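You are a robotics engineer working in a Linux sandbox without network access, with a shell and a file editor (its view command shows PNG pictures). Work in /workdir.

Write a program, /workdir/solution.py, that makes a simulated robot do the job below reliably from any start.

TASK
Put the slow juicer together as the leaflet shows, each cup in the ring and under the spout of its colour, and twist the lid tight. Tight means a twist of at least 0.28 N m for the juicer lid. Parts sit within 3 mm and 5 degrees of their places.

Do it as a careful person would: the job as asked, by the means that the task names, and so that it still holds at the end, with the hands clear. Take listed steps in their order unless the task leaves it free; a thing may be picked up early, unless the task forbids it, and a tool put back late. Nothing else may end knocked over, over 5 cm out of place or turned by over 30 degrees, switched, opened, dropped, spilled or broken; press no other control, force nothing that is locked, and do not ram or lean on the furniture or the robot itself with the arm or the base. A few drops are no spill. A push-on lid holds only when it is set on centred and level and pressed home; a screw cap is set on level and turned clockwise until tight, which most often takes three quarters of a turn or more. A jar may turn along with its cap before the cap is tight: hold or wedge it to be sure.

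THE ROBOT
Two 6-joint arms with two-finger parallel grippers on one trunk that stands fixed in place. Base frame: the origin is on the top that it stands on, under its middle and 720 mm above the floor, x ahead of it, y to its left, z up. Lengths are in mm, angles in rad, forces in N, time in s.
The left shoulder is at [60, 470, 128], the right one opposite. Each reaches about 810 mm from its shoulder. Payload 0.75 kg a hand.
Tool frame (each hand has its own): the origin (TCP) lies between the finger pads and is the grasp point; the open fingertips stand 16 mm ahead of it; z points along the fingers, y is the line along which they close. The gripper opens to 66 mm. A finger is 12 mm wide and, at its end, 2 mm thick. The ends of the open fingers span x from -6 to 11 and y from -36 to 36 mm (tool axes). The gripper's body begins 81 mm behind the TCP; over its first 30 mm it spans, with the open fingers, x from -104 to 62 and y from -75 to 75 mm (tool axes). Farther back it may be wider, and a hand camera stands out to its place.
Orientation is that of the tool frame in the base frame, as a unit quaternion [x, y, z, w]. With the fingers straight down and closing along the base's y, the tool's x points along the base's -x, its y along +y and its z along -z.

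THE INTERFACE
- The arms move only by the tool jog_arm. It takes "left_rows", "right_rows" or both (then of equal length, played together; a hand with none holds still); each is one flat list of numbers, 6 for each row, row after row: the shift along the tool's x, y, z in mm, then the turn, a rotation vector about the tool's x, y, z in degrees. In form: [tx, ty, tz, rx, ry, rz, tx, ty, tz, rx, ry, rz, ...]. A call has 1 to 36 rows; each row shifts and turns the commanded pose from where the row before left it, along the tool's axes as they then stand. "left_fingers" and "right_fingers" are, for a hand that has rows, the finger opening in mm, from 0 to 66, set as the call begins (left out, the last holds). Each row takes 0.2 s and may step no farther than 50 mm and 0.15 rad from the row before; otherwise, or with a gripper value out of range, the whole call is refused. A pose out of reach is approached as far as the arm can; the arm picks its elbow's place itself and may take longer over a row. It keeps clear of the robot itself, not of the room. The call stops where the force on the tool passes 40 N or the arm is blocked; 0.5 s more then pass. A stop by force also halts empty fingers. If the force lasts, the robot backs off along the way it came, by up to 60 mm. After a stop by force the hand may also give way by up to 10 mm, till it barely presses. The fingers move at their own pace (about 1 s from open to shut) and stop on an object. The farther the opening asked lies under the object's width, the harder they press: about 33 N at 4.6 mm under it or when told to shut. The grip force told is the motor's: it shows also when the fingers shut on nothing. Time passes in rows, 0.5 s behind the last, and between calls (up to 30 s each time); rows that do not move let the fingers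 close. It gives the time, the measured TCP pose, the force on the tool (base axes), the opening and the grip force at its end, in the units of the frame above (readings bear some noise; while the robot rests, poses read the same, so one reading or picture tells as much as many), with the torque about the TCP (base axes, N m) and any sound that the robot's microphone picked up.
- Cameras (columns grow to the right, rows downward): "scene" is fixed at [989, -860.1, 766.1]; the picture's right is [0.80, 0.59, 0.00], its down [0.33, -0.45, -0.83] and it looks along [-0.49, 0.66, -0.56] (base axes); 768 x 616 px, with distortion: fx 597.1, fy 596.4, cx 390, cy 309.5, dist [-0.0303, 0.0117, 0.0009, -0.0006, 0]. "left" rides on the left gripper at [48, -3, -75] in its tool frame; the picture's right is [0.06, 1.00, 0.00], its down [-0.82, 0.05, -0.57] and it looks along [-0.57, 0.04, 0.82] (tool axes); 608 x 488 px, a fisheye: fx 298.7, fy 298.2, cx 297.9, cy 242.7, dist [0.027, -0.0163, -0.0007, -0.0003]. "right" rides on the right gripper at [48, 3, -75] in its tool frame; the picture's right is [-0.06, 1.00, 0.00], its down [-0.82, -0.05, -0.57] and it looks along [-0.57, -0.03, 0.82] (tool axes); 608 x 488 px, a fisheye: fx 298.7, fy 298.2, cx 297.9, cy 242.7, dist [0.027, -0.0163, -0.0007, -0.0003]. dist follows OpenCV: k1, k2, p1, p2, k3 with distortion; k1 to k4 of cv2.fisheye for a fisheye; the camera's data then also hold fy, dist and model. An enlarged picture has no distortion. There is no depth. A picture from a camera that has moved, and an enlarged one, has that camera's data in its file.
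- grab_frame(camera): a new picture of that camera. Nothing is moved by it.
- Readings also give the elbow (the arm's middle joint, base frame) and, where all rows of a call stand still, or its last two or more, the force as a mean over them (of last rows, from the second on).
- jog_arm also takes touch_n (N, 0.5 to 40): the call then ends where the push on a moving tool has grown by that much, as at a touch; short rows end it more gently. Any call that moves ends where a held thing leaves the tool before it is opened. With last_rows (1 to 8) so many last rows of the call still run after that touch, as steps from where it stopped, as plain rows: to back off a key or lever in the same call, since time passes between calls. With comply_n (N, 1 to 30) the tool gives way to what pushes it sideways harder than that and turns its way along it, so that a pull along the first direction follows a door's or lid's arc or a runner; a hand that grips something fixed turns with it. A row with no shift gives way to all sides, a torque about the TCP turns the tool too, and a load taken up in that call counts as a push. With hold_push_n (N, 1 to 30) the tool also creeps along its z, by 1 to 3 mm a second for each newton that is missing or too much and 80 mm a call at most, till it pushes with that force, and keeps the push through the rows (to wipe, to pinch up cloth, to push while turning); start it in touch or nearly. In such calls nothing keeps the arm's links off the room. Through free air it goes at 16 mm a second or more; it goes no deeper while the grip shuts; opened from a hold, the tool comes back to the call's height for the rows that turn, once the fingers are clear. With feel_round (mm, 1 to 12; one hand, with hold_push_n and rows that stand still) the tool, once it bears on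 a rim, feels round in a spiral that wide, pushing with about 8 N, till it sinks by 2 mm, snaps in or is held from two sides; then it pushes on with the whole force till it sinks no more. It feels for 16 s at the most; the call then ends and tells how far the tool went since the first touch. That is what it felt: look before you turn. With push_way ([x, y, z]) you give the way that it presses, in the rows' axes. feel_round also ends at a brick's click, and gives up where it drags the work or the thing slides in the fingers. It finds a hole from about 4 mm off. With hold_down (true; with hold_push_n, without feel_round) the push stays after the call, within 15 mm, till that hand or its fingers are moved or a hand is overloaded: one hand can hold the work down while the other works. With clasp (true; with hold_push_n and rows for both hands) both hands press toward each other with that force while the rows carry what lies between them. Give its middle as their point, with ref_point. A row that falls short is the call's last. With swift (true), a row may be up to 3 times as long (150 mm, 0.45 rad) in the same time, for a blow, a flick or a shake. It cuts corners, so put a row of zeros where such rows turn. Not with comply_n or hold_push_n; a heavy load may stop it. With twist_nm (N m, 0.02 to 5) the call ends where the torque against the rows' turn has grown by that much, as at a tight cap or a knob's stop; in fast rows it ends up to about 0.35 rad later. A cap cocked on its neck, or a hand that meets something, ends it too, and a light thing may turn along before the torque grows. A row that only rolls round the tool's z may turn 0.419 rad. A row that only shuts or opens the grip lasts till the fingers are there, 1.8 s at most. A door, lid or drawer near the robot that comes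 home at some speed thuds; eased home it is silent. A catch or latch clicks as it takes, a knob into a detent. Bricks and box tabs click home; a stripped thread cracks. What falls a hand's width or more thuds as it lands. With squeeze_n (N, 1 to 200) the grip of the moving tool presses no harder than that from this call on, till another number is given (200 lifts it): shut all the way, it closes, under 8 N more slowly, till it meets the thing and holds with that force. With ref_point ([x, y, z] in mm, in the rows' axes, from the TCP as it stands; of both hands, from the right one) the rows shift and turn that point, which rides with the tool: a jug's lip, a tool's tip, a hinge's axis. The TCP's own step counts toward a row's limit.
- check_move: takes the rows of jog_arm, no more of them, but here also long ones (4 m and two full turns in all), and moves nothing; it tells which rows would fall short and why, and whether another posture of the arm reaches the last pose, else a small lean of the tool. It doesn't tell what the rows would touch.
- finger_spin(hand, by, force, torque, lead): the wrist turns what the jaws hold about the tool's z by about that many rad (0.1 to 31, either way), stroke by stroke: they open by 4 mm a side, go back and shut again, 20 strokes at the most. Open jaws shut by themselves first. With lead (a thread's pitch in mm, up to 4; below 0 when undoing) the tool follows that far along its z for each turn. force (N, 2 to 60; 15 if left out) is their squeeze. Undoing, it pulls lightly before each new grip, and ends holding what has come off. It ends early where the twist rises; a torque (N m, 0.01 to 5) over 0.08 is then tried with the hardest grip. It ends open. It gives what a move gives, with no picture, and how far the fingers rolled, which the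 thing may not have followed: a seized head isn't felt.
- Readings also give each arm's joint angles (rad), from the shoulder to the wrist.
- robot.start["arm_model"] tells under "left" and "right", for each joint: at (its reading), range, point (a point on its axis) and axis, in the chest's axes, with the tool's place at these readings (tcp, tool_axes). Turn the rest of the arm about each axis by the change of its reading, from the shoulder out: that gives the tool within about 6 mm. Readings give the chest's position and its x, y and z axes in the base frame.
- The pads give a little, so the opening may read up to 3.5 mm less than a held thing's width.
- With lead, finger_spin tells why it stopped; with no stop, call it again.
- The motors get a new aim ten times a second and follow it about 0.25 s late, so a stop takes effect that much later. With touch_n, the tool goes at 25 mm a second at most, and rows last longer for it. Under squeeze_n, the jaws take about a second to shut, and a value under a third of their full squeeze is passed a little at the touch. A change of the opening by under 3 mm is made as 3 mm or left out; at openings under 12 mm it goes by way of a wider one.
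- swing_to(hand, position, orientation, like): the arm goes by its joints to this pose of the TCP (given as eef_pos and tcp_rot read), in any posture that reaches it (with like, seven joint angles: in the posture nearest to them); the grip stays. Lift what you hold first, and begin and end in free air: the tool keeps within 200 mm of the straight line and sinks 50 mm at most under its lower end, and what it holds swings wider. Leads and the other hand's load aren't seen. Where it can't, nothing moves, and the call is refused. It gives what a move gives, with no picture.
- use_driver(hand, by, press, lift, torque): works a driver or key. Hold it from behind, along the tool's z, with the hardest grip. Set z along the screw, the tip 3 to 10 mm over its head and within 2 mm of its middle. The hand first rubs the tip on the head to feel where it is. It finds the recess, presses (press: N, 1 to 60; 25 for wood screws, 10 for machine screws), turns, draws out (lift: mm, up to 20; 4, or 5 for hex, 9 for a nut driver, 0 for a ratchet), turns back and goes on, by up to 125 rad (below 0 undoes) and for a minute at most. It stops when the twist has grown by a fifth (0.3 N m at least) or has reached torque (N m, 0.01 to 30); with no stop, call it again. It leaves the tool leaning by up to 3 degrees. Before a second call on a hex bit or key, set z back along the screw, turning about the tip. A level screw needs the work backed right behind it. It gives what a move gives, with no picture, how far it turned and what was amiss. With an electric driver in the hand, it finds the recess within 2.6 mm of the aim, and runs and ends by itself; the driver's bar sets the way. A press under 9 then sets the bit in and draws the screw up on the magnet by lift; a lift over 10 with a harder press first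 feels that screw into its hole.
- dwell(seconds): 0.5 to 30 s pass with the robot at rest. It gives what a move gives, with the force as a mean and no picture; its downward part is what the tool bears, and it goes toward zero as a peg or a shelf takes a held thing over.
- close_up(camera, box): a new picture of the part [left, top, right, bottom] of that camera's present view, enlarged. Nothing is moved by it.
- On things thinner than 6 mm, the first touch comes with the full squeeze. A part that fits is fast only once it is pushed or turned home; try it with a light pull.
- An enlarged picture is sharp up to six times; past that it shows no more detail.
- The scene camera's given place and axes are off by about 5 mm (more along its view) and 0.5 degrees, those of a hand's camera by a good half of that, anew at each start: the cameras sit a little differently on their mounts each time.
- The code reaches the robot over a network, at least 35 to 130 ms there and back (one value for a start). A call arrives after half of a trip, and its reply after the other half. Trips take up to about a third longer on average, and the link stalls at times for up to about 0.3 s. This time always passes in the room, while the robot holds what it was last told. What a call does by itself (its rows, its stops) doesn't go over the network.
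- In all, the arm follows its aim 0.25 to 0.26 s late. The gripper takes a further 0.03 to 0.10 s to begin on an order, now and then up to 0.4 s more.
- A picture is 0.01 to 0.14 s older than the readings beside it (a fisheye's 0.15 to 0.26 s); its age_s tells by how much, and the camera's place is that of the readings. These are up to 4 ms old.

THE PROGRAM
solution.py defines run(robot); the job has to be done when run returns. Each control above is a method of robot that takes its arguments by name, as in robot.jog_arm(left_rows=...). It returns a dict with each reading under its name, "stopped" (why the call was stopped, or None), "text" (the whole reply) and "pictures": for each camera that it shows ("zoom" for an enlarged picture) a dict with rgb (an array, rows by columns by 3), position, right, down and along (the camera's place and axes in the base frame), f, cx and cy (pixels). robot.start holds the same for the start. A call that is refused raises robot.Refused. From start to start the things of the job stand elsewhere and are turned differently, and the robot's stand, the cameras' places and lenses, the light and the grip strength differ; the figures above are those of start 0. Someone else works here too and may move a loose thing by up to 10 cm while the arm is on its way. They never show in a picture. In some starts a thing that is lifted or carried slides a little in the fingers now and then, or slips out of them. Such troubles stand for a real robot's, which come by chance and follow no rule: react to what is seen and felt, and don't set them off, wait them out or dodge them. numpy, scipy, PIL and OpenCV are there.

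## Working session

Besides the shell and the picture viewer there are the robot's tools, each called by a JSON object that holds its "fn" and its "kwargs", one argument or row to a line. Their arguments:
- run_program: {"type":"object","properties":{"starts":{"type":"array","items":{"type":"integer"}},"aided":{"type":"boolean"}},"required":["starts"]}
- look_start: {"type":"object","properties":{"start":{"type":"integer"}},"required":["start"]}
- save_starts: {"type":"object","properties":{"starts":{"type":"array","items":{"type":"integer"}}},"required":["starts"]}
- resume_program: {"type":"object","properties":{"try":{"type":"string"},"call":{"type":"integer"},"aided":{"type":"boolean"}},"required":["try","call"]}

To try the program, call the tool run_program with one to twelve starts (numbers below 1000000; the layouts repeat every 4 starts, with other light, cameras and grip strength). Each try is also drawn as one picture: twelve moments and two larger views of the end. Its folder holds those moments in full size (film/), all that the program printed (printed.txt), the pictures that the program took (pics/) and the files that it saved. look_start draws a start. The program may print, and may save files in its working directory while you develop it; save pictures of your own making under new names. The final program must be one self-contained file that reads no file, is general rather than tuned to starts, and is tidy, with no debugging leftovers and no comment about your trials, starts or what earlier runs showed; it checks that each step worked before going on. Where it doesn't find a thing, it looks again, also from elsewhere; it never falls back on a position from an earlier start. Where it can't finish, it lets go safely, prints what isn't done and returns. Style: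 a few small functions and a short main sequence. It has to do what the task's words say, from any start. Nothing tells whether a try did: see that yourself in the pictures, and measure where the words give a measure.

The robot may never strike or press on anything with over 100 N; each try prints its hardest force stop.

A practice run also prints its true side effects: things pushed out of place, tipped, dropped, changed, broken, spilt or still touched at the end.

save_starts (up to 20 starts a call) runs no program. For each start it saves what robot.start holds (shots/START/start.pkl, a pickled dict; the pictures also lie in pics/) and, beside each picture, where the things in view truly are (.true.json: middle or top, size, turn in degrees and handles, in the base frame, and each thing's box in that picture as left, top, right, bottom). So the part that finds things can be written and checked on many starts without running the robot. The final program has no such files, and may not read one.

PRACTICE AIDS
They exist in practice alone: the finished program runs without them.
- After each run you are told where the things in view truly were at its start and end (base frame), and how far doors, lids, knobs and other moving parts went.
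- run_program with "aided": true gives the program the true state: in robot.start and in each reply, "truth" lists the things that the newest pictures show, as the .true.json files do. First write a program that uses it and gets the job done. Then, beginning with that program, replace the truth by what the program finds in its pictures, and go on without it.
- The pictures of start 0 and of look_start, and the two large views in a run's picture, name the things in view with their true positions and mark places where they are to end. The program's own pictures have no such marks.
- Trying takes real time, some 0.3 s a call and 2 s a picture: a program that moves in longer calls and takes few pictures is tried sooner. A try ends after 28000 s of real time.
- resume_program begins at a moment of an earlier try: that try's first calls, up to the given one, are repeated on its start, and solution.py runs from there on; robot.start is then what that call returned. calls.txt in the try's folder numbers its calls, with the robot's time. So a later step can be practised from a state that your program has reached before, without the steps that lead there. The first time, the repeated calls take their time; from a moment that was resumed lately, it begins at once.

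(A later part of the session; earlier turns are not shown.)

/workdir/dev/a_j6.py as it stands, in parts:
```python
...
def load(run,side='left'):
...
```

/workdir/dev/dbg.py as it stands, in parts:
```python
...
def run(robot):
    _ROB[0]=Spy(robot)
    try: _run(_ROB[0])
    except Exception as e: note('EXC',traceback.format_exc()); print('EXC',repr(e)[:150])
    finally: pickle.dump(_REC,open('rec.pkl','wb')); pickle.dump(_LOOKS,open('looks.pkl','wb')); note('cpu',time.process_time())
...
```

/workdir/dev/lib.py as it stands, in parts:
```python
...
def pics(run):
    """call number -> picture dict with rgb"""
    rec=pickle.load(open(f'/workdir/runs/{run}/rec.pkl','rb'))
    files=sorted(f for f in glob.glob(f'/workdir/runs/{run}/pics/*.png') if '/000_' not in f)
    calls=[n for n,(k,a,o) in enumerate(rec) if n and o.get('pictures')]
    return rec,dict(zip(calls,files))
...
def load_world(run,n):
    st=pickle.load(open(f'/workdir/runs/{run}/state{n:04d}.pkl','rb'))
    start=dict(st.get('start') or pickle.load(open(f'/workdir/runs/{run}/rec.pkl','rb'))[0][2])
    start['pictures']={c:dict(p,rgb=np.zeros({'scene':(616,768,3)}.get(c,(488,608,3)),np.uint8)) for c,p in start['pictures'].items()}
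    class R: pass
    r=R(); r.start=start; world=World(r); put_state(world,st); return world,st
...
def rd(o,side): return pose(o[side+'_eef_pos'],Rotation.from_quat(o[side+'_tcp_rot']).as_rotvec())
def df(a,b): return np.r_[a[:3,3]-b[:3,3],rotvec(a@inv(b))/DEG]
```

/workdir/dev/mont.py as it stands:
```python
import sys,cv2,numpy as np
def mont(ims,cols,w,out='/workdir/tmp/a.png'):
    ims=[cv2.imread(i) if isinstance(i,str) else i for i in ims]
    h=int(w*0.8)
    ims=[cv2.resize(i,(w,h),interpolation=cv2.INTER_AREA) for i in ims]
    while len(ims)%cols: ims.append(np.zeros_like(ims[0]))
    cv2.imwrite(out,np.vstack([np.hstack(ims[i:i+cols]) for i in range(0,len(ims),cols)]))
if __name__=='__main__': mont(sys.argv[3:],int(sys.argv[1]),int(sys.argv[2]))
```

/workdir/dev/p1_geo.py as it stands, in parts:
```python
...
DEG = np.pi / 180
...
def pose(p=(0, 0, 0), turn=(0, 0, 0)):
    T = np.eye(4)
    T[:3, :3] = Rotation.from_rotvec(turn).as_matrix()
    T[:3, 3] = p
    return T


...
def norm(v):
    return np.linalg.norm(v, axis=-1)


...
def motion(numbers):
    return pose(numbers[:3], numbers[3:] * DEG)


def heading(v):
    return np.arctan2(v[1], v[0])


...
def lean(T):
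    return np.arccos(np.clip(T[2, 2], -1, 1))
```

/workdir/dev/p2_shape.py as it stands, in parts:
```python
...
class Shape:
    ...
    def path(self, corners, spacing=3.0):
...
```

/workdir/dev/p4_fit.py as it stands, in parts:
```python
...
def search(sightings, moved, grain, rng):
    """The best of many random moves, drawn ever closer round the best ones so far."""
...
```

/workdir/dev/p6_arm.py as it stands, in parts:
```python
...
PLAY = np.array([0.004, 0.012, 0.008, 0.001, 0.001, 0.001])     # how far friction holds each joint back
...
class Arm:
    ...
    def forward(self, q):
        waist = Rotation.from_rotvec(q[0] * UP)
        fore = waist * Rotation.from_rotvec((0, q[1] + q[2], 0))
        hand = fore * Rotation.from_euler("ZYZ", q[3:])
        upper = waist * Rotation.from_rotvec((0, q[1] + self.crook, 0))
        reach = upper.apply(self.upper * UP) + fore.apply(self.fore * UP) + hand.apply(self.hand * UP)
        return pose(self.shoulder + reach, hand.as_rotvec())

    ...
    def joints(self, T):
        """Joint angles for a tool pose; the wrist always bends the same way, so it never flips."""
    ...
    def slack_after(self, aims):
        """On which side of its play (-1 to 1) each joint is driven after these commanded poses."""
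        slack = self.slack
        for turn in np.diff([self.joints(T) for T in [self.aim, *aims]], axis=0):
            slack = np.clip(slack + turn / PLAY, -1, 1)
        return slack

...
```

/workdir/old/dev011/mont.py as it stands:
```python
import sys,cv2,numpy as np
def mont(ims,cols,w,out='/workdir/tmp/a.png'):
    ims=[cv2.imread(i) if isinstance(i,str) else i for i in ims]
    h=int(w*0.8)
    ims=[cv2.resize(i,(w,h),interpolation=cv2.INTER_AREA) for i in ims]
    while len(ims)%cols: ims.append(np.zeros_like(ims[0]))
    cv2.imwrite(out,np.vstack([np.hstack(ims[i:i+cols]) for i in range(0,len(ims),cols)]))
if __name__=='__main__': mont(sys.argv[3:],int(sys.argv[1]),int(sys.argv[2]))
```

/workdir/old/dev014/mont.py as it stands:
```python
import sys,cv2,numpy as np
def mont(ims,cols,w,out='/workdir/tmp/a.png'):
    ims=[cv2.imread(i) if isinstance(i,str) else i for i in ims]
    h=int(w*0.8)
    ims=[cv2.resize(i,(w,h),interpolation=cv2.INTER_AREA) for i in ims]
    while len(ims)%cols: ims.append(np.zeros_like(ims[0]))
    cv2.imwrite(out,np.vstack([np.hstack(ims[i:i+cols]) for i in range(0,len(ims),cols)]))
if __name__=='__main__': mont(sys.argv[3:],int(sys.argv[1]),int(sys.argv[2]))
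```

View /workdir/tmp/a.png

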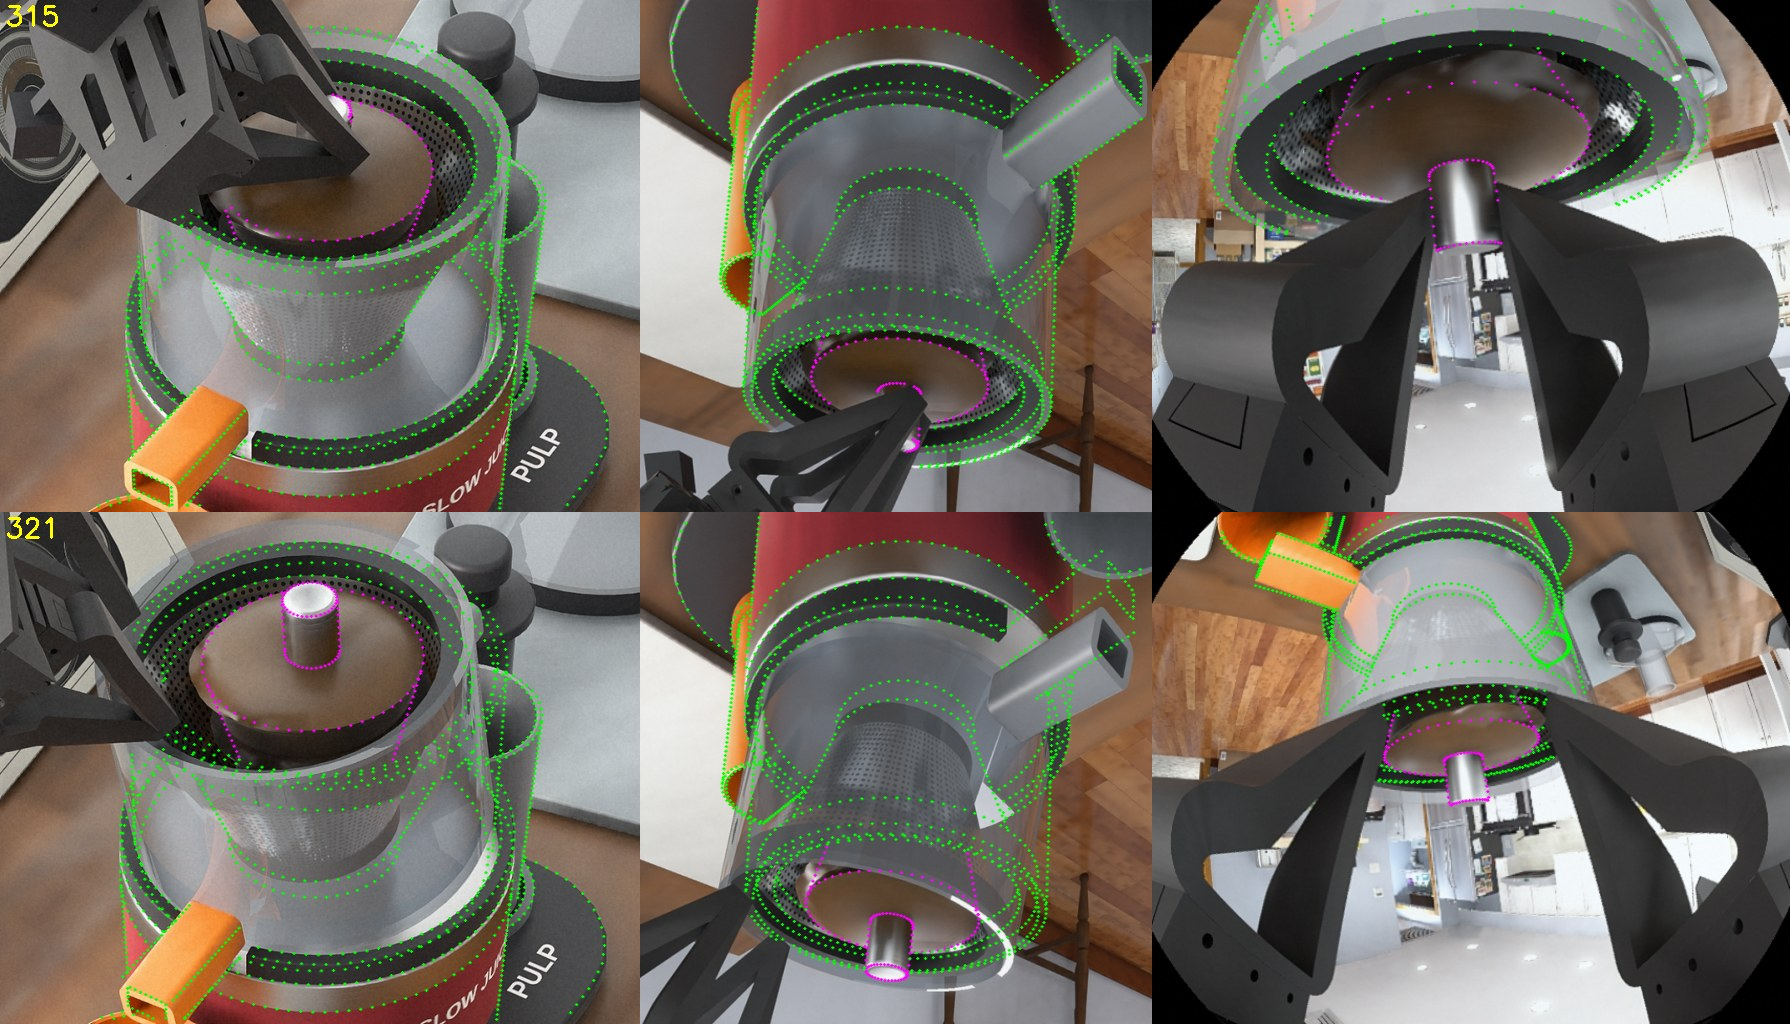

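```bash
cd /workdir && python3 - <<'E'
import sys; sys.path.insert(0,'dev')
from lib import *
rec=pickle.load(open('/workdir/runs/020_start8/rec.pkl','rb'))
for n,(k,a,o) in enumerate(rec):
    if 298<=n<=318 and k=='jog_arm':
        T=rd(o,'right'); rows=np.reshape(a['right_rows'],(-1,6))
        print(n,len(rows),rows[:,:3].sum(0)@T[:3,:3].T,T[:3,3],round(heading(T[:,2])/DEG,1),round(180-lean(T)/DEG,1),o['right_contact_force'],o['right_width'],np.array(o['right_joint angles']))
E
grep "PLAN auger" runs/020_start*/log.txt | cut -c1-90 | head -5;  sed -n 240,270p runs/020_start8/log.txt | cut -c1-150 | grep -v look
```

```text
298 12 [-0.36 -1.04  0.01] [461.5 -46.2 245.4] 54.8 51.7 [1.7, -2.2, 10.2] 16.8 [ 0.76  0.25  0.    1.44  0.29  0.58 -0.45]
299 15 [-0.61  1.65 -4.96] [461.5 -45.4 241.8] 53.4 52.0 [2.5, -0.7, 10.9] 16.8 [ 0.77  0.25  0.    1.46  0.24  0.55 -0.38]
300 13 [-0.87  0.85 -5.14] [461.5 -43.7 236.6] 51.4 51.9 [4.7, 1.1, 13.0] 16.8 [ 0.79  0.25  0.    1.46  0.17  0.53 -0.3 ]
301 10 [-0.5  -0.28 -5.84] [461.8 -43.2 234.5] 50.1 52.4 [7.5, 3.3, 14.0] 16.8 [ 0.8   0.25  0.    1.48  0.13  0.5  -0.25]
302 9 [-1.02 -1.15 -6.07] [461.6 -43.2 234.1] 50.1 52.9 [7.8, 4.6, 15.6] 16.8 [ 0.79  0.25  0.    1.49  0.13  0.49 -0.25]
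306 11 [-0.79 -3.35 -0.93] [461.2 -43.4 233.9] 49.6 52.8 [12.5, 9.1, 13.4] 17.1 [ 0.8   0.25  0.    1.49  0.12  0.48 -0.2 ]
307 8 [-0.61 -1.56 -5.81] [460.9 -43.4 233.8] 49.5 52.8 [15.0, 11.8, 16.2] 17.1 [ 0.8   0.25  0.    1.49  0.11  0.48 -0.19]
311 8 [ 0.7  -2.29 -1.67] [459.1 -43.8 234. ] 49.0 52.8 [12.5, 10.9, 14.0] 17.1 [ 0.81  0.24  0.    1.5   0.09  0.48 -0.15]
312 8 [  7.71   5.2  -12.69] [465.1 -42.2 222.1] 48.6 49.1 [3.3, 0.2, 14.4] 17.1 [ 0.8   0.29  0.    1.44  0.07  0.56 -0.1 ]
316 2 [-0.39 -0.27  4.98] [465.3 -42.2 222.1] 48.6 48.7 [6.9, 2.7, 13.6] 17.1 [ 0.8   0.29  0.    1.43  0.07  0.57 -0.1 ]
317 2 [0. 0. 0.] [453.7 -32.6 223.4] 50.2 48.6 [2.8, 5.1, 16.4] 49.7 [ 0.82  0.29  0.    1.43  0.07  0.58 -0.1 ]
318 11 [-35.41 -51.26  43.3 ] [420.3 -88.8 226.9] 49.4 43.3 [8.0, 7.4, 1.4] 50.0 [ 0.8   0.11  0.    1.62  0.08  0.66 -0.11]
runs/020_start0/log.txt:[232|271] PLAN auger 0.72 right 51.25 75.85 55.00 1
runs/020_start3/log.txt:[231|256] PLAN auger 0.83 right 51.67 76.72 55.00 1
runs/020_start7/log.txt:[222|270] PLAN auger 0.82 right 51.90 76.74 55.00 1
runs/020_start8/log.txt:[217|237] PLAN auger 0.74 right 50.80 75.13 55.00 1
runs/020_start8/log.txt:[336|375] PLAN auger 14.76 left -134.87 -22.15 55.00 1
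[266|291]       steer [  0.    0.   15.1   3.6 -13.6  -2.8] [-0.  0.  0.] [ 0.3 -0.1 -1.6  0.1 -0.2 -1.4] [7.5 5.1 0.7]
[266|291]    lower 27.75 0.00
[267|292]       steer [ 0.   0.  14.9  6.8 -9.1 -9.4] [-0.  0.  0.] [ 0.7 -0.2  1.5  0.2 -0.3 -1.5] [7.1 3.9 1.7]
[267|292]    lower 26.75 1.50
[268|293]       steer [ 0.   0.  14.6  7.2 -7.5 -9.3] [-0.  0.  0.] [ 0.8 -0.6  2.7  0.7 -0.5 -2. ] [6.2 5.1 3.4]
[268|293]    lower 26.90 4.14
[269|294]       steer [  7.2   0.   11.2 -18.8 -15.6  23.7] [0. 0. 0.] [ 0.3 -1.6  2.4  0.3 -0.6 -2.5] [3.5 2.3 2.7]
[269|294]    lower 26.80 6.55
[270|296]       steer [  7.2   0.   15.1 -11.6 -24.1  21.3] [0. 0. 0.] [ 0.5 -1.   2.5  0.8 -0.5 -3.7] [3.7 2.4 6.7]
[270|296]    lower 26.84 9.08
[273|296]   OFF auger [ 0.1 27.8  0.9] [-0.1 -0. ]
[274|298]       steer [  9.5   0.    0.  -43.4 -10.8  48.4] [ 0.  0. -0.] [ 0.4 -1.7 -1.2  0.1 -0.6 -5.1] [2.7 1.4 7. ]
[274|298]    lower 26.53 6.84
[275|299]       steer [  0.    0.   17.4  17.3 -15.5  -8.3] [-0.  0.  0.] [ 0.4 -1.3  2.6  0.7 -0.3 -0.6] [4.2 2.  9. ]
[275|299]    lower 26.59 9.39
[278|299]   OFF auger [ 0.2 27.6  0.8] [-0.2 -0. ]
[279|301]       steer [  7.6   0.    0.  -36.   -7.3  43.2] [ 0.  0. -0.] [ 0.5 -0.8 -1.2  0.8 -0.2 -1.7] [ 2.6 -0.6 10.8]
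[279|301]    lower 26.39 7.16
[282|301]   OFF auger [ 0.1 27.6  0.7] [-0.1 -0. ]
[283|303]       steer [  5.2   0.    0.  -22.6  -2.9  28.9] [ 0.  0. -0.] [ 0.3 -1.3 -1.3  0.3 -0.3  2.5] [ 0.9 -1.1  8.3]
[283|303]    lower 26.35 4.89
[284|306]       steer [ 15.6 -12.2  29.2 -31.4 -46.7  54.7] [ 0. -0.  0.] [ 0.4 -1.5  2.3  0.5 -0.3  5.3] [ 3.8  0.8 11.2]
[284|306]    lower 26.13 7.18
[287|306]   OFF auger [ 0.1 27.5  0.6] [-0.1 -0.1]
[288|309]       steer [ 0.   0.   0.  -3.   4.  12.4] [-0.  0. -0.] [ 0.  -1.7 -1.1  0.7 -0.4  4.6] [ 3.3  0.9 10.6]
[288|309]    lower 26.37 5.09
[289|312]       steer [ 19.  -10.8  24.4 -47.5 -45.5  72.2] [0. 0. 0.] [-0.6 -2.6  2.4  0.8 -0.3  7.1] [ 4.5  0.7 12. ]
```

```bash
cd /workdir && cat > dev/a_push.py <<'E'
import sys,re; sys.path.insert(0,'/workdir/dev')
from lib import *
np.set_printoptions(precision=0,suppress=True,linewidth=250)
def go(run,want):
    rec=pickle.load(open(f'/workdir/runs/{run}/rec.pkl','rb')); log=open(f'/workdir/runs/{run}/log.txt').read().split('\n')
    world,st=load_world(run,int(re.search(r'CHECKPOINT juice cup (\d+)','\n'.join(log))[1]))
    steer={int(l[1:].split('|')[0]) for l in log if ' steer ' in l}
    low={int(l[1:].split('|')[0]):float(l.split()[2]) for l in log if ' lower ' in l}
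    lined={int(l.split()[-1]):l.split('lined up ')[1][:5] for l in log if 'lined up' in l}
    arms={a.side:a for a in world.arms}
    for a in arms.values(): a.aim=rd(rec[0][2],a.side); a.slack=np.zeros(6); a.sag=np.zeros(6)
    out=[];name=None
    for n,(k,ar,o) in enumerate(rec):
        if n in lined:
            name=lined[n]; out.append([name])
        if k=='swing_to':
            a=arms[ar['hand']]; a.aim=pose(ar['position'],Rotation.from_quat(ar['orientation']).as_rotvec())
        if k!='jog_arm': continue
        side='left' if 'left_rows' in ar else 'right'; a=arms[side]; ps=[a.aim]
        for r in np.reshape(ar[side+'_rows'],(-1,6)): ps.append(ps[-1]@motion(r))
        a.slack=a.slack_after(ps)*(not o['stopped']); a.read=rd(o,side); a.aim=a.read.copy() if o['stopped'] else ps[-1]
        q=a.joints(a.read); lag=a.joints(a.aim)-q-a.slack*PLAY
        if n not in steer: a.sag=lag; 
        elif n in low and out:
            d=df(a.forward(q+lag-a.sag),a.forward(q)); out[-1].append(f"{low[n]:.0f}:{-d[2]:.0f}/{norm(d[:2]):.0f}/{norm(d[3:]):.0f}")
    for o in out:
        if not want or o[0] in want: print(run[-1],' '.join(o))
for s in sys.argv[1].split(','): go('020_start'+s,sys.argv[2:])
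E
python3 dev/a_push.py 0,3,7,8
```

```text
0 juice 12:-4/2/0 10:-2/2/0 6:-2/2/1 4:-1/1/0 -0:-1/2/0
0 pulp  11:-0/0/1 9:0/0/0 6:-0/0/0 4:1/1/1 -0:-1/1/1
0 drum  15:-2/1/0 11:-1/1/0 8:-1/1/0 5:0/1/0 2:1/2/0 -1:2/3/0
0 strai 21:-0/1/0 19:-0/2/0 16:-1/2/0 15:0/1/1 12:-1/2/1 12:2/2/1 12:5/2/1 12:7/2/1 12:9/3/1
0 auger 41:-1/0/1 41:3/1/1 34:1/0/1 32:2/1/1 28:3/1/1 26:5/3/1 26:9/5/2 26:14/8/2 26:18/10/3 26:21/9/3 26:26/11/4 26:28/11/4 26:31/13/5 26:35/14/5 26:37/13/6 26:40/15/6 25:43/15/6 25:44/12/6 12:33/13/5 0:28/15/4 -3:28/17/4
0 lid 3 16:1/2/0 9:1/1/0 8:2/1/0 6:2/2/0 2:1/1/1 0:3/1/0 1:6/1/1 0:8/2/1 1:11/2/1
0 pushe 60:-7/4/1 58:-6/4/1 56:-4/3/1 53:-5/4/1 52:-3/4/0 49:-3/3/0 45:-4/3/1 41:-5/3/1 37:-3/3/1 32:-2/3/0 26:-2/3/1 19:-3/3/1 10:-6/3/1 10:-0/3/1 1:-2/3/0 1:0/3/0 1:3/3/1 1:6/2/1
3 juice 11:-3/1/0 11:-0/2/0 7:-2/2/0 4:-2/3/0 1:-3/3/0 1:-1/2/0 1:2/3/1 0:4/4/1 0:7/5/1
3 pulp  15:-1/1/1 15:3/1/0 12:4/2/0 4:0/1/1 2:2/1/1 1:5/2/1 1:8/3/1 1:12/4/1 1:16/6/2
3 drum  16:-2/1/0 14:-1/2/0 9:-4/1/1 9:-1/0/0 7:0/1/0 3:-2/1/0 2:-1/1/0 0:0/2/0 1:3/3/1 1:6/3/1
3 strai 18:-0/1/0 13:-0/0/0 10:1/1/0
3 auger 45:0/1/1 41:3/0/1 38:2/0/0 38:4/0/0 35:4/0/1 32:3/0/1 31:5/1/1 29:5/1/1 29:8/1/1 29:10/1/1 29:13/2/1 28:13/2/2 29:13/2/2 29:13/2/2 28:12/2/2 28:12/1/1 28:10/0/1 28:12/1/1 26:10/1/1 24:7/2/1 20:8/2/1 15:8/1/1 9:7/2/1 5:8/1/1 2:8/2/1 1:8/2/1 1:9/2/1 0:11/2/1 0:12/3/2
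3 lid 3 16:-1/2/1 14:1/1/0 13:4/1/1 9:4/1/1 8:5/1/1 4:4/2/0 5:8/2/1 1:5/2/1 -0:7/2/1
3 pushe 62:0/2/1 59:3/1/1 56:3/1/0 54:3/1/0 51:3/1/0 49:4/2/0 48:6/3/0 47:8/3/0 43:8/4/0 35:7/4/0 28:8/4/0 19:6/5/0 13:7/6/0 2:5/6/1 1:8/5/0 2:12/5/1 2:16/6/1 2:19/6/1
7 juice 11:-5/1/0 11:-2/0/0 7:-3/0/0 7:-1/1/1 4:-2/1/1 1:-2/2/0 0:-0/0/0 -0:2/3/1
7 pulp  14:-4/3/1 13:-1/2/1 7:-2/1/1 5:-0/2/1 1:1/2/0 0:4/2/1 0:8/3/1 0:12/5/1 1:16/6/2
7 drum  17:-3/1/1 16:-1/1/0 11:-3/1/0 9:-2/1/0 5:-3/0/0 2:-3/0/0 2:-1/1/0 1:0/2/0 0:2/2/0 0:5/2/1
7 strai 22:-1/1/0 18:-1/1/1 15:-1/2/1 12:-0/2/0 9:2/1/0
7 auger 42:-1/1/1 42:1/1/1 36:1/2/1 32:0/1/1 31:1/1/1 30:3/0/1 29:4/1/1 28:6/1/1 28:8/3/2 28:11/3/2 28:11/3/2 28:11/3/2 28:11/3/2 28:13/3/2 28:12/2/2 28:12/1/2 28:11/1/2 27:12/1/2 27:11/1/2 26:9/3/1 23:6/4/1 18:7/4/1 16:10/3/1 11:10/3/1 6:10/3/1 5:11/3/1 5:12/3/2 5:13/4/2
7 lid 3 8:-2/1/0 5:-1/1/0 -0:-1/1/0
7 pushe 60:-1/2/0 57:0/1/0 55:3/1/0 51:3/1/1 51:9/0/1 52:13/1/2 52:18/2/2 52:19/3/2 51:21/4/2 51:28/4/3 51:32/4/3 52:35/5/3 52:41/6/4
7 pushe 60:-1/1/0 59:2/2/0 57:4/1/1 52:2/3/0 53:8/2/1 52:10/2/1 52:14/3/2 52:19/4/2 52:21/6/2 52:27/6/3 51:30/7/3 52:34/7/4 52:37/8/4
7 pushe 63:2/5/1 57:3/4/1 53:3/5/0 52:5/5/1 52:9/5/1 52:13/8/1 51:18/9/2 51:21/11/2 52:26/10/3 51:29/11/3 50:31/6/4 50:36/5/4 51:41/7/4 13:3/1/0 6:3/2/0 6:6/3/1 1:5/5/1 2:8/6/1 2:11/7/2 1:14/8/2
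8 juice 9:-5/3/1 7:-2/3/1 4:-0/3/0 -1:-1/2/0
8 pulp  10:-2/1/1 7:-2/1/1 5:-2/1/1 2:-2/2/0 -0:-2/2/0
8 drum  15:-5/1/1 14:-1/1/1 10:-1/2/0 7:0/1/0 7:4/1/1 1:3/2/0 -0:6/3/0
8 strai 21:0/1/0 18:-0/2/1 16:0/2/0 12:-2/1/0 12:1/2/1 13:4/3/1 13:6/3/1 12:7/3/1
8 auger 39:-2/1/0 35:-1/1/0 32:0/2/0 28:1/2/0 27:5/2/1 27:10/1/1 27:15/0/2 27:21/1/3 27:23/1/3 27:28/1/3 26:30/1/4 26:32/1/4 26:35/3/4 26:35/3/4 26:38/6/4 26:38/7/5 26:39/8/5 22:36/7/5 18:37/9/5 12:37/9/5 10:41/10/5 9:46/11/6 9:46/11/7 9:52/12/7 10:53/11/8 -2:48/13/7
```

```bash
cd /workdir && awk '/CHECKPOINT pusher/{f=1} f' runs/020_start7/log.txt | grep -v "lower\|travel\|arrived" | sed 's/  */ /g' | cut -c1-200 | grep -v "steer" | sed 's/ s:.*est/ est/' | head -70
```

```text
[412|526] CHECKPOINT pusher 412
[413|526] look pusher est [-90.8 272.3 6.2 0. ] TRUE [-91. 272. 8. 0.]
[413|526] PLAN pusher 1.24 left -86.69 -71.47 80.00 1
[417|530] look drum r:71/79,80,61,81,58,67,99 [4. 3.1] est [ -0.2 -0.9 123.9 0.1] TRUE [ 0. -1. 125. 0.]
[422|539] look pusher est [-89.8 273.7 6.6 0. ] TRUE [-91. 272. 8. 0.]
[425|543] look pusher est [-90.3 272.6 5.7 0. ] TRUE [-91. 272. 8. 0.]
[428|547] look pusher est [-91.1 272. 5.4 0. ] TRUE [-91. 272. 8. 0.]
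[428|547] grasp miss [-0.8 1.3 0.4 -0.4 0.1 0.1]
[429|550] width 30.40
[432|552] look pusher est [-94. 271.7 36.5 1.3] TRUE [-94. 271. 39. 0.]
[437|561] look pusher est [ -2.7 -4.2 308.4 4.1] TRUE [ -1. -2. 308. 5.]
[437|561] OFF pusher [ 1.1 79.3 4.1] [-0.4 -1. ]
[439|566] CHECKPOINT lined up pusher 439
[448|574] look pusher est [ -1.8 0.5 280.8 1.9] TRUE [ 0. 3. 282. 2.]
[448|574] OFF pusher [ 1.7 51.7 1.9] [-0.3 1.6]
[452|577] look pusher est [ -3.1 0.1 280.9 4.6] TRUE [ -1. 2. 280. 5.]
[452|577] OFF pusher [ 2.7 51.8 4.6] [-0.2 2.7]
[457|581] look pusher est [ -0.4 0.3 280.3 3. ] TRUE [ 1. 2. 280. 3.]
[457|581] OFF pusher [ 3.3 51.1 3. ] [0.3 3.2]
[461|585] look pusher est [ -1.1 -0. 280.2 3.6] TRUE [ 1. 2. 280. 4.]
[461|585] OFF pusher [ 3.1 51.1 3.6] [0. 3.1]
[466|591] look pusher est [ -1.4 0.9 280.6 2.2] TRUE [ 0. 3. 281. 3.]
[466|591] OFF pusher [ 2.7 51.4 2.2] [-0.2 2.7]
[473|598] look pusher est [ -2.1 1.8 289.5 6. ] TRUE [ 0. 4. 288. 7.]
[473|598] OFF pusher [ 6.2 60.3 6. ] [0. 6.2]
[478|605] CHECKPOINT lined up pusher 478
[488|614] look pusher est [ -1.9 0.7 280.7 2.2] TRUE [ 0. 2. 282. 3.]
[488|614] OFF pusher [ 1.1 51.5 2.2] [-0.4 1. ]
[493|620] look pusher est [ -0.9 0.2 280.5 2.6] TRUE [ 1. 2. 281. 3.]
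[493|620] OFF pusher [ 1.6 51.3 2.6] [0.8 1.4]
[497|623] look pusher est [ -0.9 -0.9 280. 4. ] TRUE [ 1. 1. 280. 5.]
[497|623] OFF pusher [ 1.9 50.8 4. ] [1.2 1.4]
[501|628] look pusher est [ -1.3 -0.5 280.2 4.1] TRUE [ 0. 1. 280. 5.]
[501|628] OFF pusher [ 2. 51. 4.1] [1.2 1.6]
[505|632] look pusher est [ -2.2 -0.3 280.3 4.4] TRUE [ -1. 1. 280. 5.]
[505|632] OFF pusher [ 1.5 51. 4.4] [0.7 1.4]
[512|640] look pusher est [ -1.6 0.9 292. 4.3] TRUE [ 0. 3. 291. 5.]
[512|640] OFF pusher [ 3.5 62.8 4.3] [0.1 3.5]
[514|644] CHECKPOINT lined up pusher 514
[523|651] look pusher est [ 0.1 1.5 280.4 2.3] TRUE [ 2. 3. 281. 3.]
[523|651] OFF pusher [ 3.2 51.1 2.3] [0.5 3.2]
[528|656] look pusher est [ -1.9 0.5 280.5 2.4] TRUE [ 0. 2. 281. 3.]
[528|656] OFF pusher [ 2.2 51.2 2.4] [-1.1 1.9]
[532|660] look pusher est [ -2.3 -0.3 280.3 3.9] TRUE [ -1. 1. 280. 5.]
[532|660] OFF pusher [ 2.4 51.1 3.9] [-1. 2.1]
[538|669] look pusher est [ -3.1 0.8 279.1 4.7] TRUE [ -2. 2. 279. 5.]
[538|669] OFF pusher [ 4.3 49.8 4.7] [-2.8 3.3]
[548|679] look pusher est [ -0.8 2.8 229.7 2.6] TRUE [ -1. 3. 231. 2.]
[548|679] OFF pusher [1. 0.3 2.6] [ 0.3 -1. ]
[554|687] look pusher est [ -0.2 0.3 229. 0.3] TRUE [ 0. 0. 231. 0.]
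[554|687] OFF pusher [ 1.3 -0.4 0.3] [-0.3 -1.2]
[558|701] cpu 130.24
```

```bash
cd /workdir && grep -A1 "^\[40[0-9]|\|^\[41[0-2]|" runs/020_start7/log.txt | grep "look lid\|OFF" | cut -c1-220; grep "^\[448\|^\[437" runs/020_start7/log.txt | cut -c1-220; python3 - <<'E'
import cv2,numpy as np
ims=[cv2.imread('runs/020_start7/'+f) for f in('look0437.jpg','look0448.jpg')]
cv2.imwrite('tmp/a.png',np.vstack(ims))
E
```

```text
[400|508]  look lid s:82/68,65,62,87,22|r:71/62,59,40,33 [0.3 0.1] [0.1 0. ] [1.3 0. ] est [ -0.1   0.2 198.6   0. ] TRUE [  0.   0. 200.   0.]
[404|511]  look lid s:81/65,70,61,88,22|r:71/64,66,50,31 [0.2 0. ] [0.1 0. ] [1.2 0. ] est [ -0.    0.3 198.7   0. ] TRUE [  0.   0. 200.   0.]
[411|521]  look lid s:85/68,69,72,94,22|l:80/61,53,63,52,29|r:58/23,64,42 [0.4 0.1] [2.1 1.9] [0.8 0.1] [1.5 0.1] [1.5 0. ] [0.2 0. ] est [ -0.   -0.8 197.1   0. ] TRUE [  0.  -1. 198.   0.]
[411|521]   OFF lid [ 0.2 -4.8  0. ] [0.1 0.1]
[437|561]  look pusher s:78/73,80,71,90,32|r:70/54,71,81,76,73,53|l:64/ [1.1 0.2] [2.2 0.9] [0.6 0.9] [1.3 0. ] [0.2 0.1] est [ -2.7  -4.2 308.4   4.1] TRUE [ -1.  -2. 308.   5.]
[437|561]   OFF pusher [ 1.1 79.3  4.1] [-0.4 -1. ]
[448|574]  look pusher s:66/71,78,70,95,28|r:73/47,58,85,77,69,43|l:64/ [0.4 0.1] [0.4 0.2] [0.3 0.4] [1. 0.] [0. 0.] est [ -1.8   0.5 280.8   1.9] TRUE [  0.   3. 282.   2.]
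[448|574]   OFF pusher [ 1.7 51.7  1.9] [-0.3  1.6]
```

View /workdir/tmp/a.png

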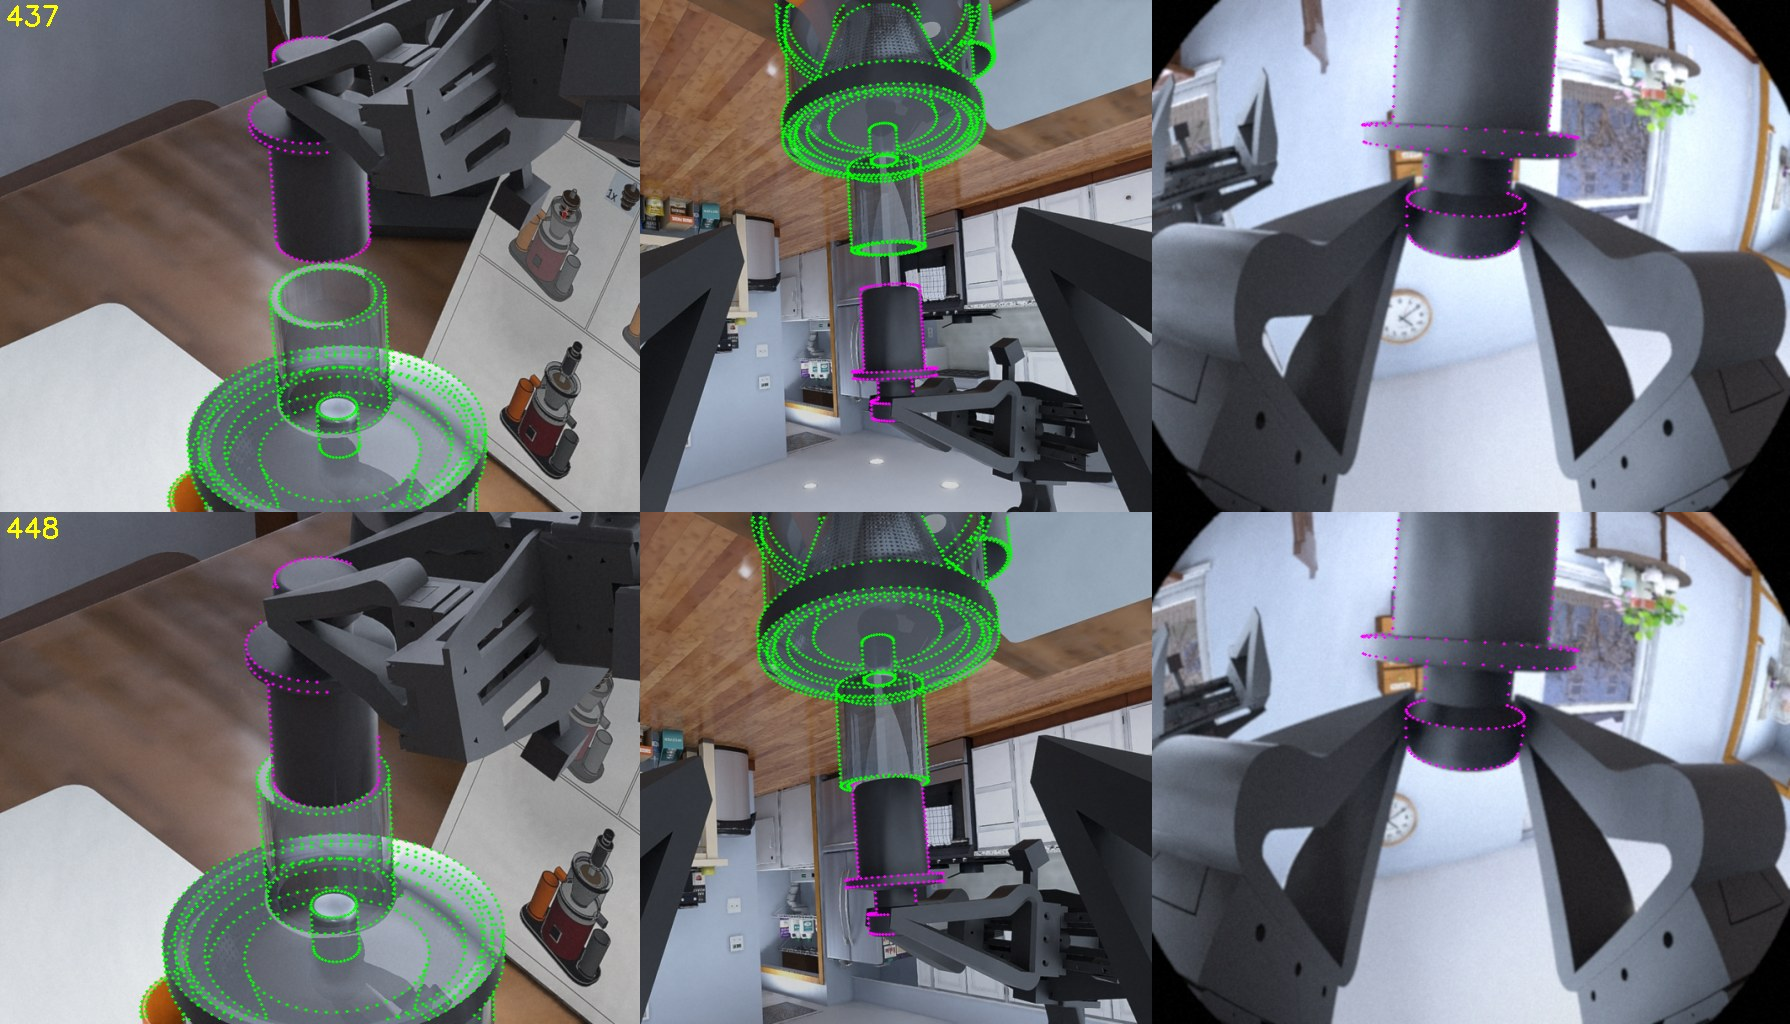

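```bash
cd /workdir && awk -F'[][|]' '($2>=437 && $2<=457)||($2>=473&&$2<=489)||($2>=512&&$2<=524)' runs/020_start7/log.txt | grep "steer\|OFF\|lower\|lined" | sed 's/  */ /g; s/\[ /[/g' | cut -c1-150 | awk '/lower/{printf " h=%s\n",$3; next} {printf "%s%s",(/steer/?"":"\n"),$0; if(!/steer/)print ""}' | sed 's/\]\[4/]\n[4/g;s/\]\[5/]\n[5/g' | grep -v '^$'
```

```text
[437|561] OFF pusher [1.1 79.3 4.1] [-0.4 -1. ]
[438|565] steer [0. -21.8 94.4 -79.4 -64.6 92.3] [0. 0. 0.] [1.1 -1.8 1.8 1.3 0.6 0.7] [7.4 -6.4 2.2]
[439|566] steer [0. -16.3 38.9 -36.7 -24.3 37.8] [0. 0. 0.] [0.6 0.1 -1.6 0.8 0.6 1.4] [7.3 -6.5 1.4]
[439|566] CHECKPOINT lined up pusher 439
 h=60.45
[440|567] steer [0. 0. 14.2 -21.2 -5.2 26.7] [0. 0. 0.] [0.7 0.8 -1.3 0.8 0.6 1.6] [6.9 -6.9 0.7] h=56.68
[441|568] steer [0. 0. 16.5 -35.6 -5.4 41.6] [0. 0. 0.] [0.4 0.2 0.9 0.7 0.1 1. ] [5.7 -5.3 1.7] h=55.12
[442|570] steer [0. 0. 13.9 -22.8 -5.4 20.5] [0. 0. 0.] [0.7 -0.1 -1.8 0.7 0.3 1. ] [5.7 -5.1 1.1] h=50.82
[443|571] steer [0. 0. 15.6 -7.1 -22.5 -39.5] [0. 0. 0.] [1.3 0. 3.2 -0.1 0.1 2.6] [5.9 -5. 3.3] h=51.49
[444|572] steer [0. 0. 10.7 -12.8 4.5 28.6] [0. 0. 0.] [0.3 0.8 2.5 -0.1 0.2 2.1] [5.1 -5.5 4.9] h=51.52
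[445|574] steer [0. 0. 14.6 -26.5 -6.1 33.1] [0. 0. 0.] [0.3 0.7 2.6 -0.5 0. 2.2] [5.8 -5.6 5.9] h=51.58
[448|574] OFF pusher [1.7 51.7 1.9] [-0.3 1.6]
[449|577] steer [-13.5 0. 0. 49.9 -22.6 -12.4] [-0. 0. -0.] [0. 1.4 -0.2 0.5 -0.2 2.8] [1.6 -2.1 4.2] h=51.50
[452|577] OFF pusher [2.7 51.8 4.6] [-0.2 2.7]
[453|579] steer [-13.4 0. 16.8 -8.6 -53.3 -3.8] [0. 0. 0.] [1.9 0.6 -0.7 -0. -0.2 3.8] [4.4 -4. 5.4] h=51.07
[454|581] steer [0. 0. 14.8 11.7 -18. -54.7] [0. 0. 0.] [2.1 -0.1 2.6 0. -0.8 6.2] [4.4 -3.3 6.8] h=51.16
[457|581] OFF pusher [3.3 51.1 3. ] [0.3 3.2]
[473|598] OFF pusher [6.2 60.3 6. ] [0. 6.2]
[475|602] steer [0. -7. 9.7 -3.9 -2.2 5.1] [0. 0. 0.] [-0.8 -0.6 -0.6 0.2 0.3 0.4] [6.1 -5.8 1.8]
[476|603] steer [0. 0. 0. 4.2 -3.9 -2.2] [0. 0. -0.] [-0.9 -0.6 -0.7 0.2 0.3 0.5] [5.6 -6. 0.7]
[477|604] steer [0. 0. 0. 3.3 -4.4 -1.4] [0. 0. -0.] [0.9 1.1 -2.1 0.3 -0. 1.1] [5.9 -6. 1.1]
[478|605] steer [0. 0. 0. -11.7 4.4 6.8] [0. 0. -0.] [-0.3 0.7 -1.6 0.3 0.1 0.9] [4.1 -4.2 0.5]
[478|605] CHECKPOINT lined up pusher 478
 h=60.40
[479|606] steer [0. 0. 15.1 -39. -0.8 40.3] [0. 0. 0.] [-0.4 0.5 1.5 -0.1 0. 0.8] [4.8 -5.1 0.6] h=59.44
[480|607] steer [0. 0. 12.8 -27.6 -1.5 29.3] [0. 0. 0.] [0.3 0.4 0.2 -0.5 -0.1 1. ] [5.5 -5. 0.5] h=57.18
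[481|608] steer [-10.9 0. 0. 40.5 -32.8 -38.7] [-0. 0. -0.] [1.3 2.2 -2.7 0.9 0.4 2.2] [4.3 -3.7 0.2] h=52.00
[482|610] steer [0. 0. 22. -78.2 6. 53.5] [0. 0. 0.] [-0.2 0.2 3.7 -0.1 -0.1 2.2] [3.5 -4.1 0.8] h=53.22
[483|611] steer [0. 0. 11.5 -16.6 6. 38.4] [0. 0. 0.] [-0.3 -0.4 0.9 -0.7 0.3 1.9] [4.3 -5.2 1.7] h=51.58
[484|612] steer [-10.7 0. 0. 35.3 -48. -55.6] [-0. 0. -0.] [0.2 0.1 2.6 0.2 -0.6 3.6] [4. -4.5 3.1] h=51.63
[485|614] steer [0. 0. 14. -33.4 -4.7 24.6] [0. 0. 0.] [-0.2 0.9 2.8 -0.2 0.1 4. ] [6. -5.3 5. ] h=51.93
[488|614] OFF pusher [1.1 51.5 2.2] [-0.4 1. ]
[489|618] steer [-16.5 0. 0. 15.8 -43.1 21.1] [0. 0. -0.] [0.3 0.3 0.1 -0.6 0.1 5.3] [4.5 -3.4 6.3] h=51.60
[512|640] OFF pusher [3.5 62.8 4.3] [0.1 3.5]
[513|643] steer [0. 0. 14.5 -86.3 3.5 83.1] [-0. 0. 16.] [-0.1 1.1 0. 0.8 0.7 0.3] [4.8 -5.4 0.6]
[514|644] steer [0. 0. 7. -32.4 6.4 37. ] [-0. 0. 0.] [0.5 0.3 1.4 -0.1 0.3 0.5] [4.9 -5.9 -0.3]
[514|644] CHECKPOINT lined up pusher 514
 h=63.40
[515|645] steer [0. 0. 22.4 -35. 6.4 43.9] [-0. 0. 0.] [-1.3 -0.2 -0.6 0.1 0.2 -0.1] [4.8 -5.3 0.3] h=56.84
[516|646] steer [0. 0. 12.6 -24. -2.2 27.1] [-0. 0. 0.] [-0.3 0.9 -1. 0.3 0.2 0.1] [5.2 -5.3 0.3] h=53.34
[517|647] steer [0. 0. 15.6 -37.4 8.1 37.2] [-0. 0. 0.] [-0.1 0.5 1.1 -0.3 -0.3 -0.2] [4.9 -5. 1.5] h=51.90
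[518|648] steer [0. 0. 10.6 -21. -8.6 -5.5] [-0. 0. 0.] [-0.1 1.6 3. -0.4 -0.4 0.6] [5.7 -6.7 2.2] h=52.36
[519|649] steer [-17.1 0. 0. 22.6 -52.2 -19. ] [-8. 0. -0.] [0.3 2.4 1.9 0.4 0.3 2.4] [3.8 -2.7 4.3] h=51.78
[520|651] steer [-17.4 0. 14.3 -52.5 -51.3 41.4] [0. 0. 0.] [1.7 0.6 1.9 0.1 0.4 5. ] [4.9 -4. 5.1] h=51.22
[523|651] OFF pusher [3.2 51.1 2.3] [0.5 3.2]
[524|654] steer [-18.3 0. 12.5 -70. -32.2 101.6] [0. 0. 0.] [0.7 0.5 0.2 0.9 0.7 5.9] [4.8 -3.4 5.9] h=51.35
```

```bash
cd /workdir && python3 - <<'E'
import pickle
rec=pickle.load(open('/workdir/runs/020_start7/rec.pkl','rb'))
for n in (437,442,443,448,452,457,461,466,488,493,523,532,538,554):
    o=rec[n][2]
    t={x['name'].replace('juicer ',''):x for x in o['truth']}
    print(n,[(m,t[m]['centre'],t[m].get('tilt')) for m in('motor','lid','pusher') if m in t])
print(t['pusher'],t['lid'])
E
python3 - <<'E'
import sys; sys.path.insert(0,'/workdir/dev')
from lib import *
rec,files=pics('020_start7')
ims=[]
for n in (435,446,455,536):
    im=cv2.imread(files[n]); ims.append(im)
print([i.shape for i in ims])
mont(ims,2,768)
E
```

```text
437 [('motor', [469.0, -45.0, 87.0], 0), ('lid', [469.0, -46.0, 241.0], 0), ('pusher', [468.0, -47.0, 353.0], 5)]
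442 [('motor', [469.0, -45.0, 87.0], 0), ('lid', [469.0, -46.0, 241.0], 0), ('pusher', [469.0, -44.0, 325.0], 4)]
443 [('motor', [469.0, -45.0, 87.0], 0), ('lid', [469.0, -46.0, 241.0], 0), ('pusher', [471.0, -43.0, 325.0], 2)]
448 [('motor', [469.0, -45.0, 87.0], 0), ('lid', [469.0, -46.0, 241.0], 0), ('pusher', [469.0, -42.0, 325.0], 2)]
452 [('motor', [469.0, -45.0, 87.0], 0), ('lid', [469.0, -46.0, 241.0], 0), ('pusher', [468.0, -43.0, 325.0], 5)]
457 [('motor', [469.0, -45.0, 87.0], 0), ('lid', [469.0, -46.0, 241.0], 0), ('pusher', [470.0, -43.0, 325.0], 3)]
461 [('motor', [469.0, -45.0, 87.0], 0), ('lid', [469.0, -46.0, 241.0], 0), ('pusher', [470.0, -43.0, 325.0], 4)]
466 [('motor', [469.0, -45.0, 87.0], 0), ('lid', [469.0, -46.0, 241.0], 0), ('pusher', [469.0, -42.0, 325.0], 3)]
488 [('motor', [469.0, -45.0, 87.0], 0), ('lid', [469.0, -46.0, 241.0], 0), ('pusher', [469.0, -43.0, 325.0], 3)]
493 [('motor', [469.0, -45.0, 87.0], 0), ('lid', [469.0, -46.0, 241.0], 0), ('pusher', [470.0, -43.0, 325.0], 3)]
523 [('motor', [469.0, -45.0, 87.0], 0), ('lid', [470.0, -45.0, 241.0], 0), ('pusher', [471.0, -42.0, 325.0], 3)]
532 [('motor', [469.0, -45.0, 87.0], 0), ('lid', [470.0, -45.0, 241.0], 0), ('pusher', [468.0, -44.0, 325.0], 5)]
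538 [('motor', [469.0, -45.0, 87.0], 0), ('lid', [468.0, -42.0, 242.0], 1), ('pusher', [467.0, -43.0, 324.0], 5)]
554 [('motor', [469.0, -45.0, 87.0], 0), ('lid', [469.0, -44.0, 241.0], 0), ('pusher', [469.0, -45.0, 273.0], 0)]
{'name': 'juicer pusher', 'centre': [469.0, -45.0, 273.0], 'size': [54.0, 54.0, 84.0], 'yaw': 94.0, 'tilt': 0, 'foot_top_z': [231.0, 315.0]} {'name': 'juicer lid', 'centre': [469.0, -44.0, 241.0], 'size': [133.0, 131.0, 85.0], 'yaw': -11.0, 'tilt': 0, 'foot_top_z': [198.0, 283.0]}
[(614, 768, 3), (614, 768, 3), (614, 768, 3), (614, 768, 3)]
```

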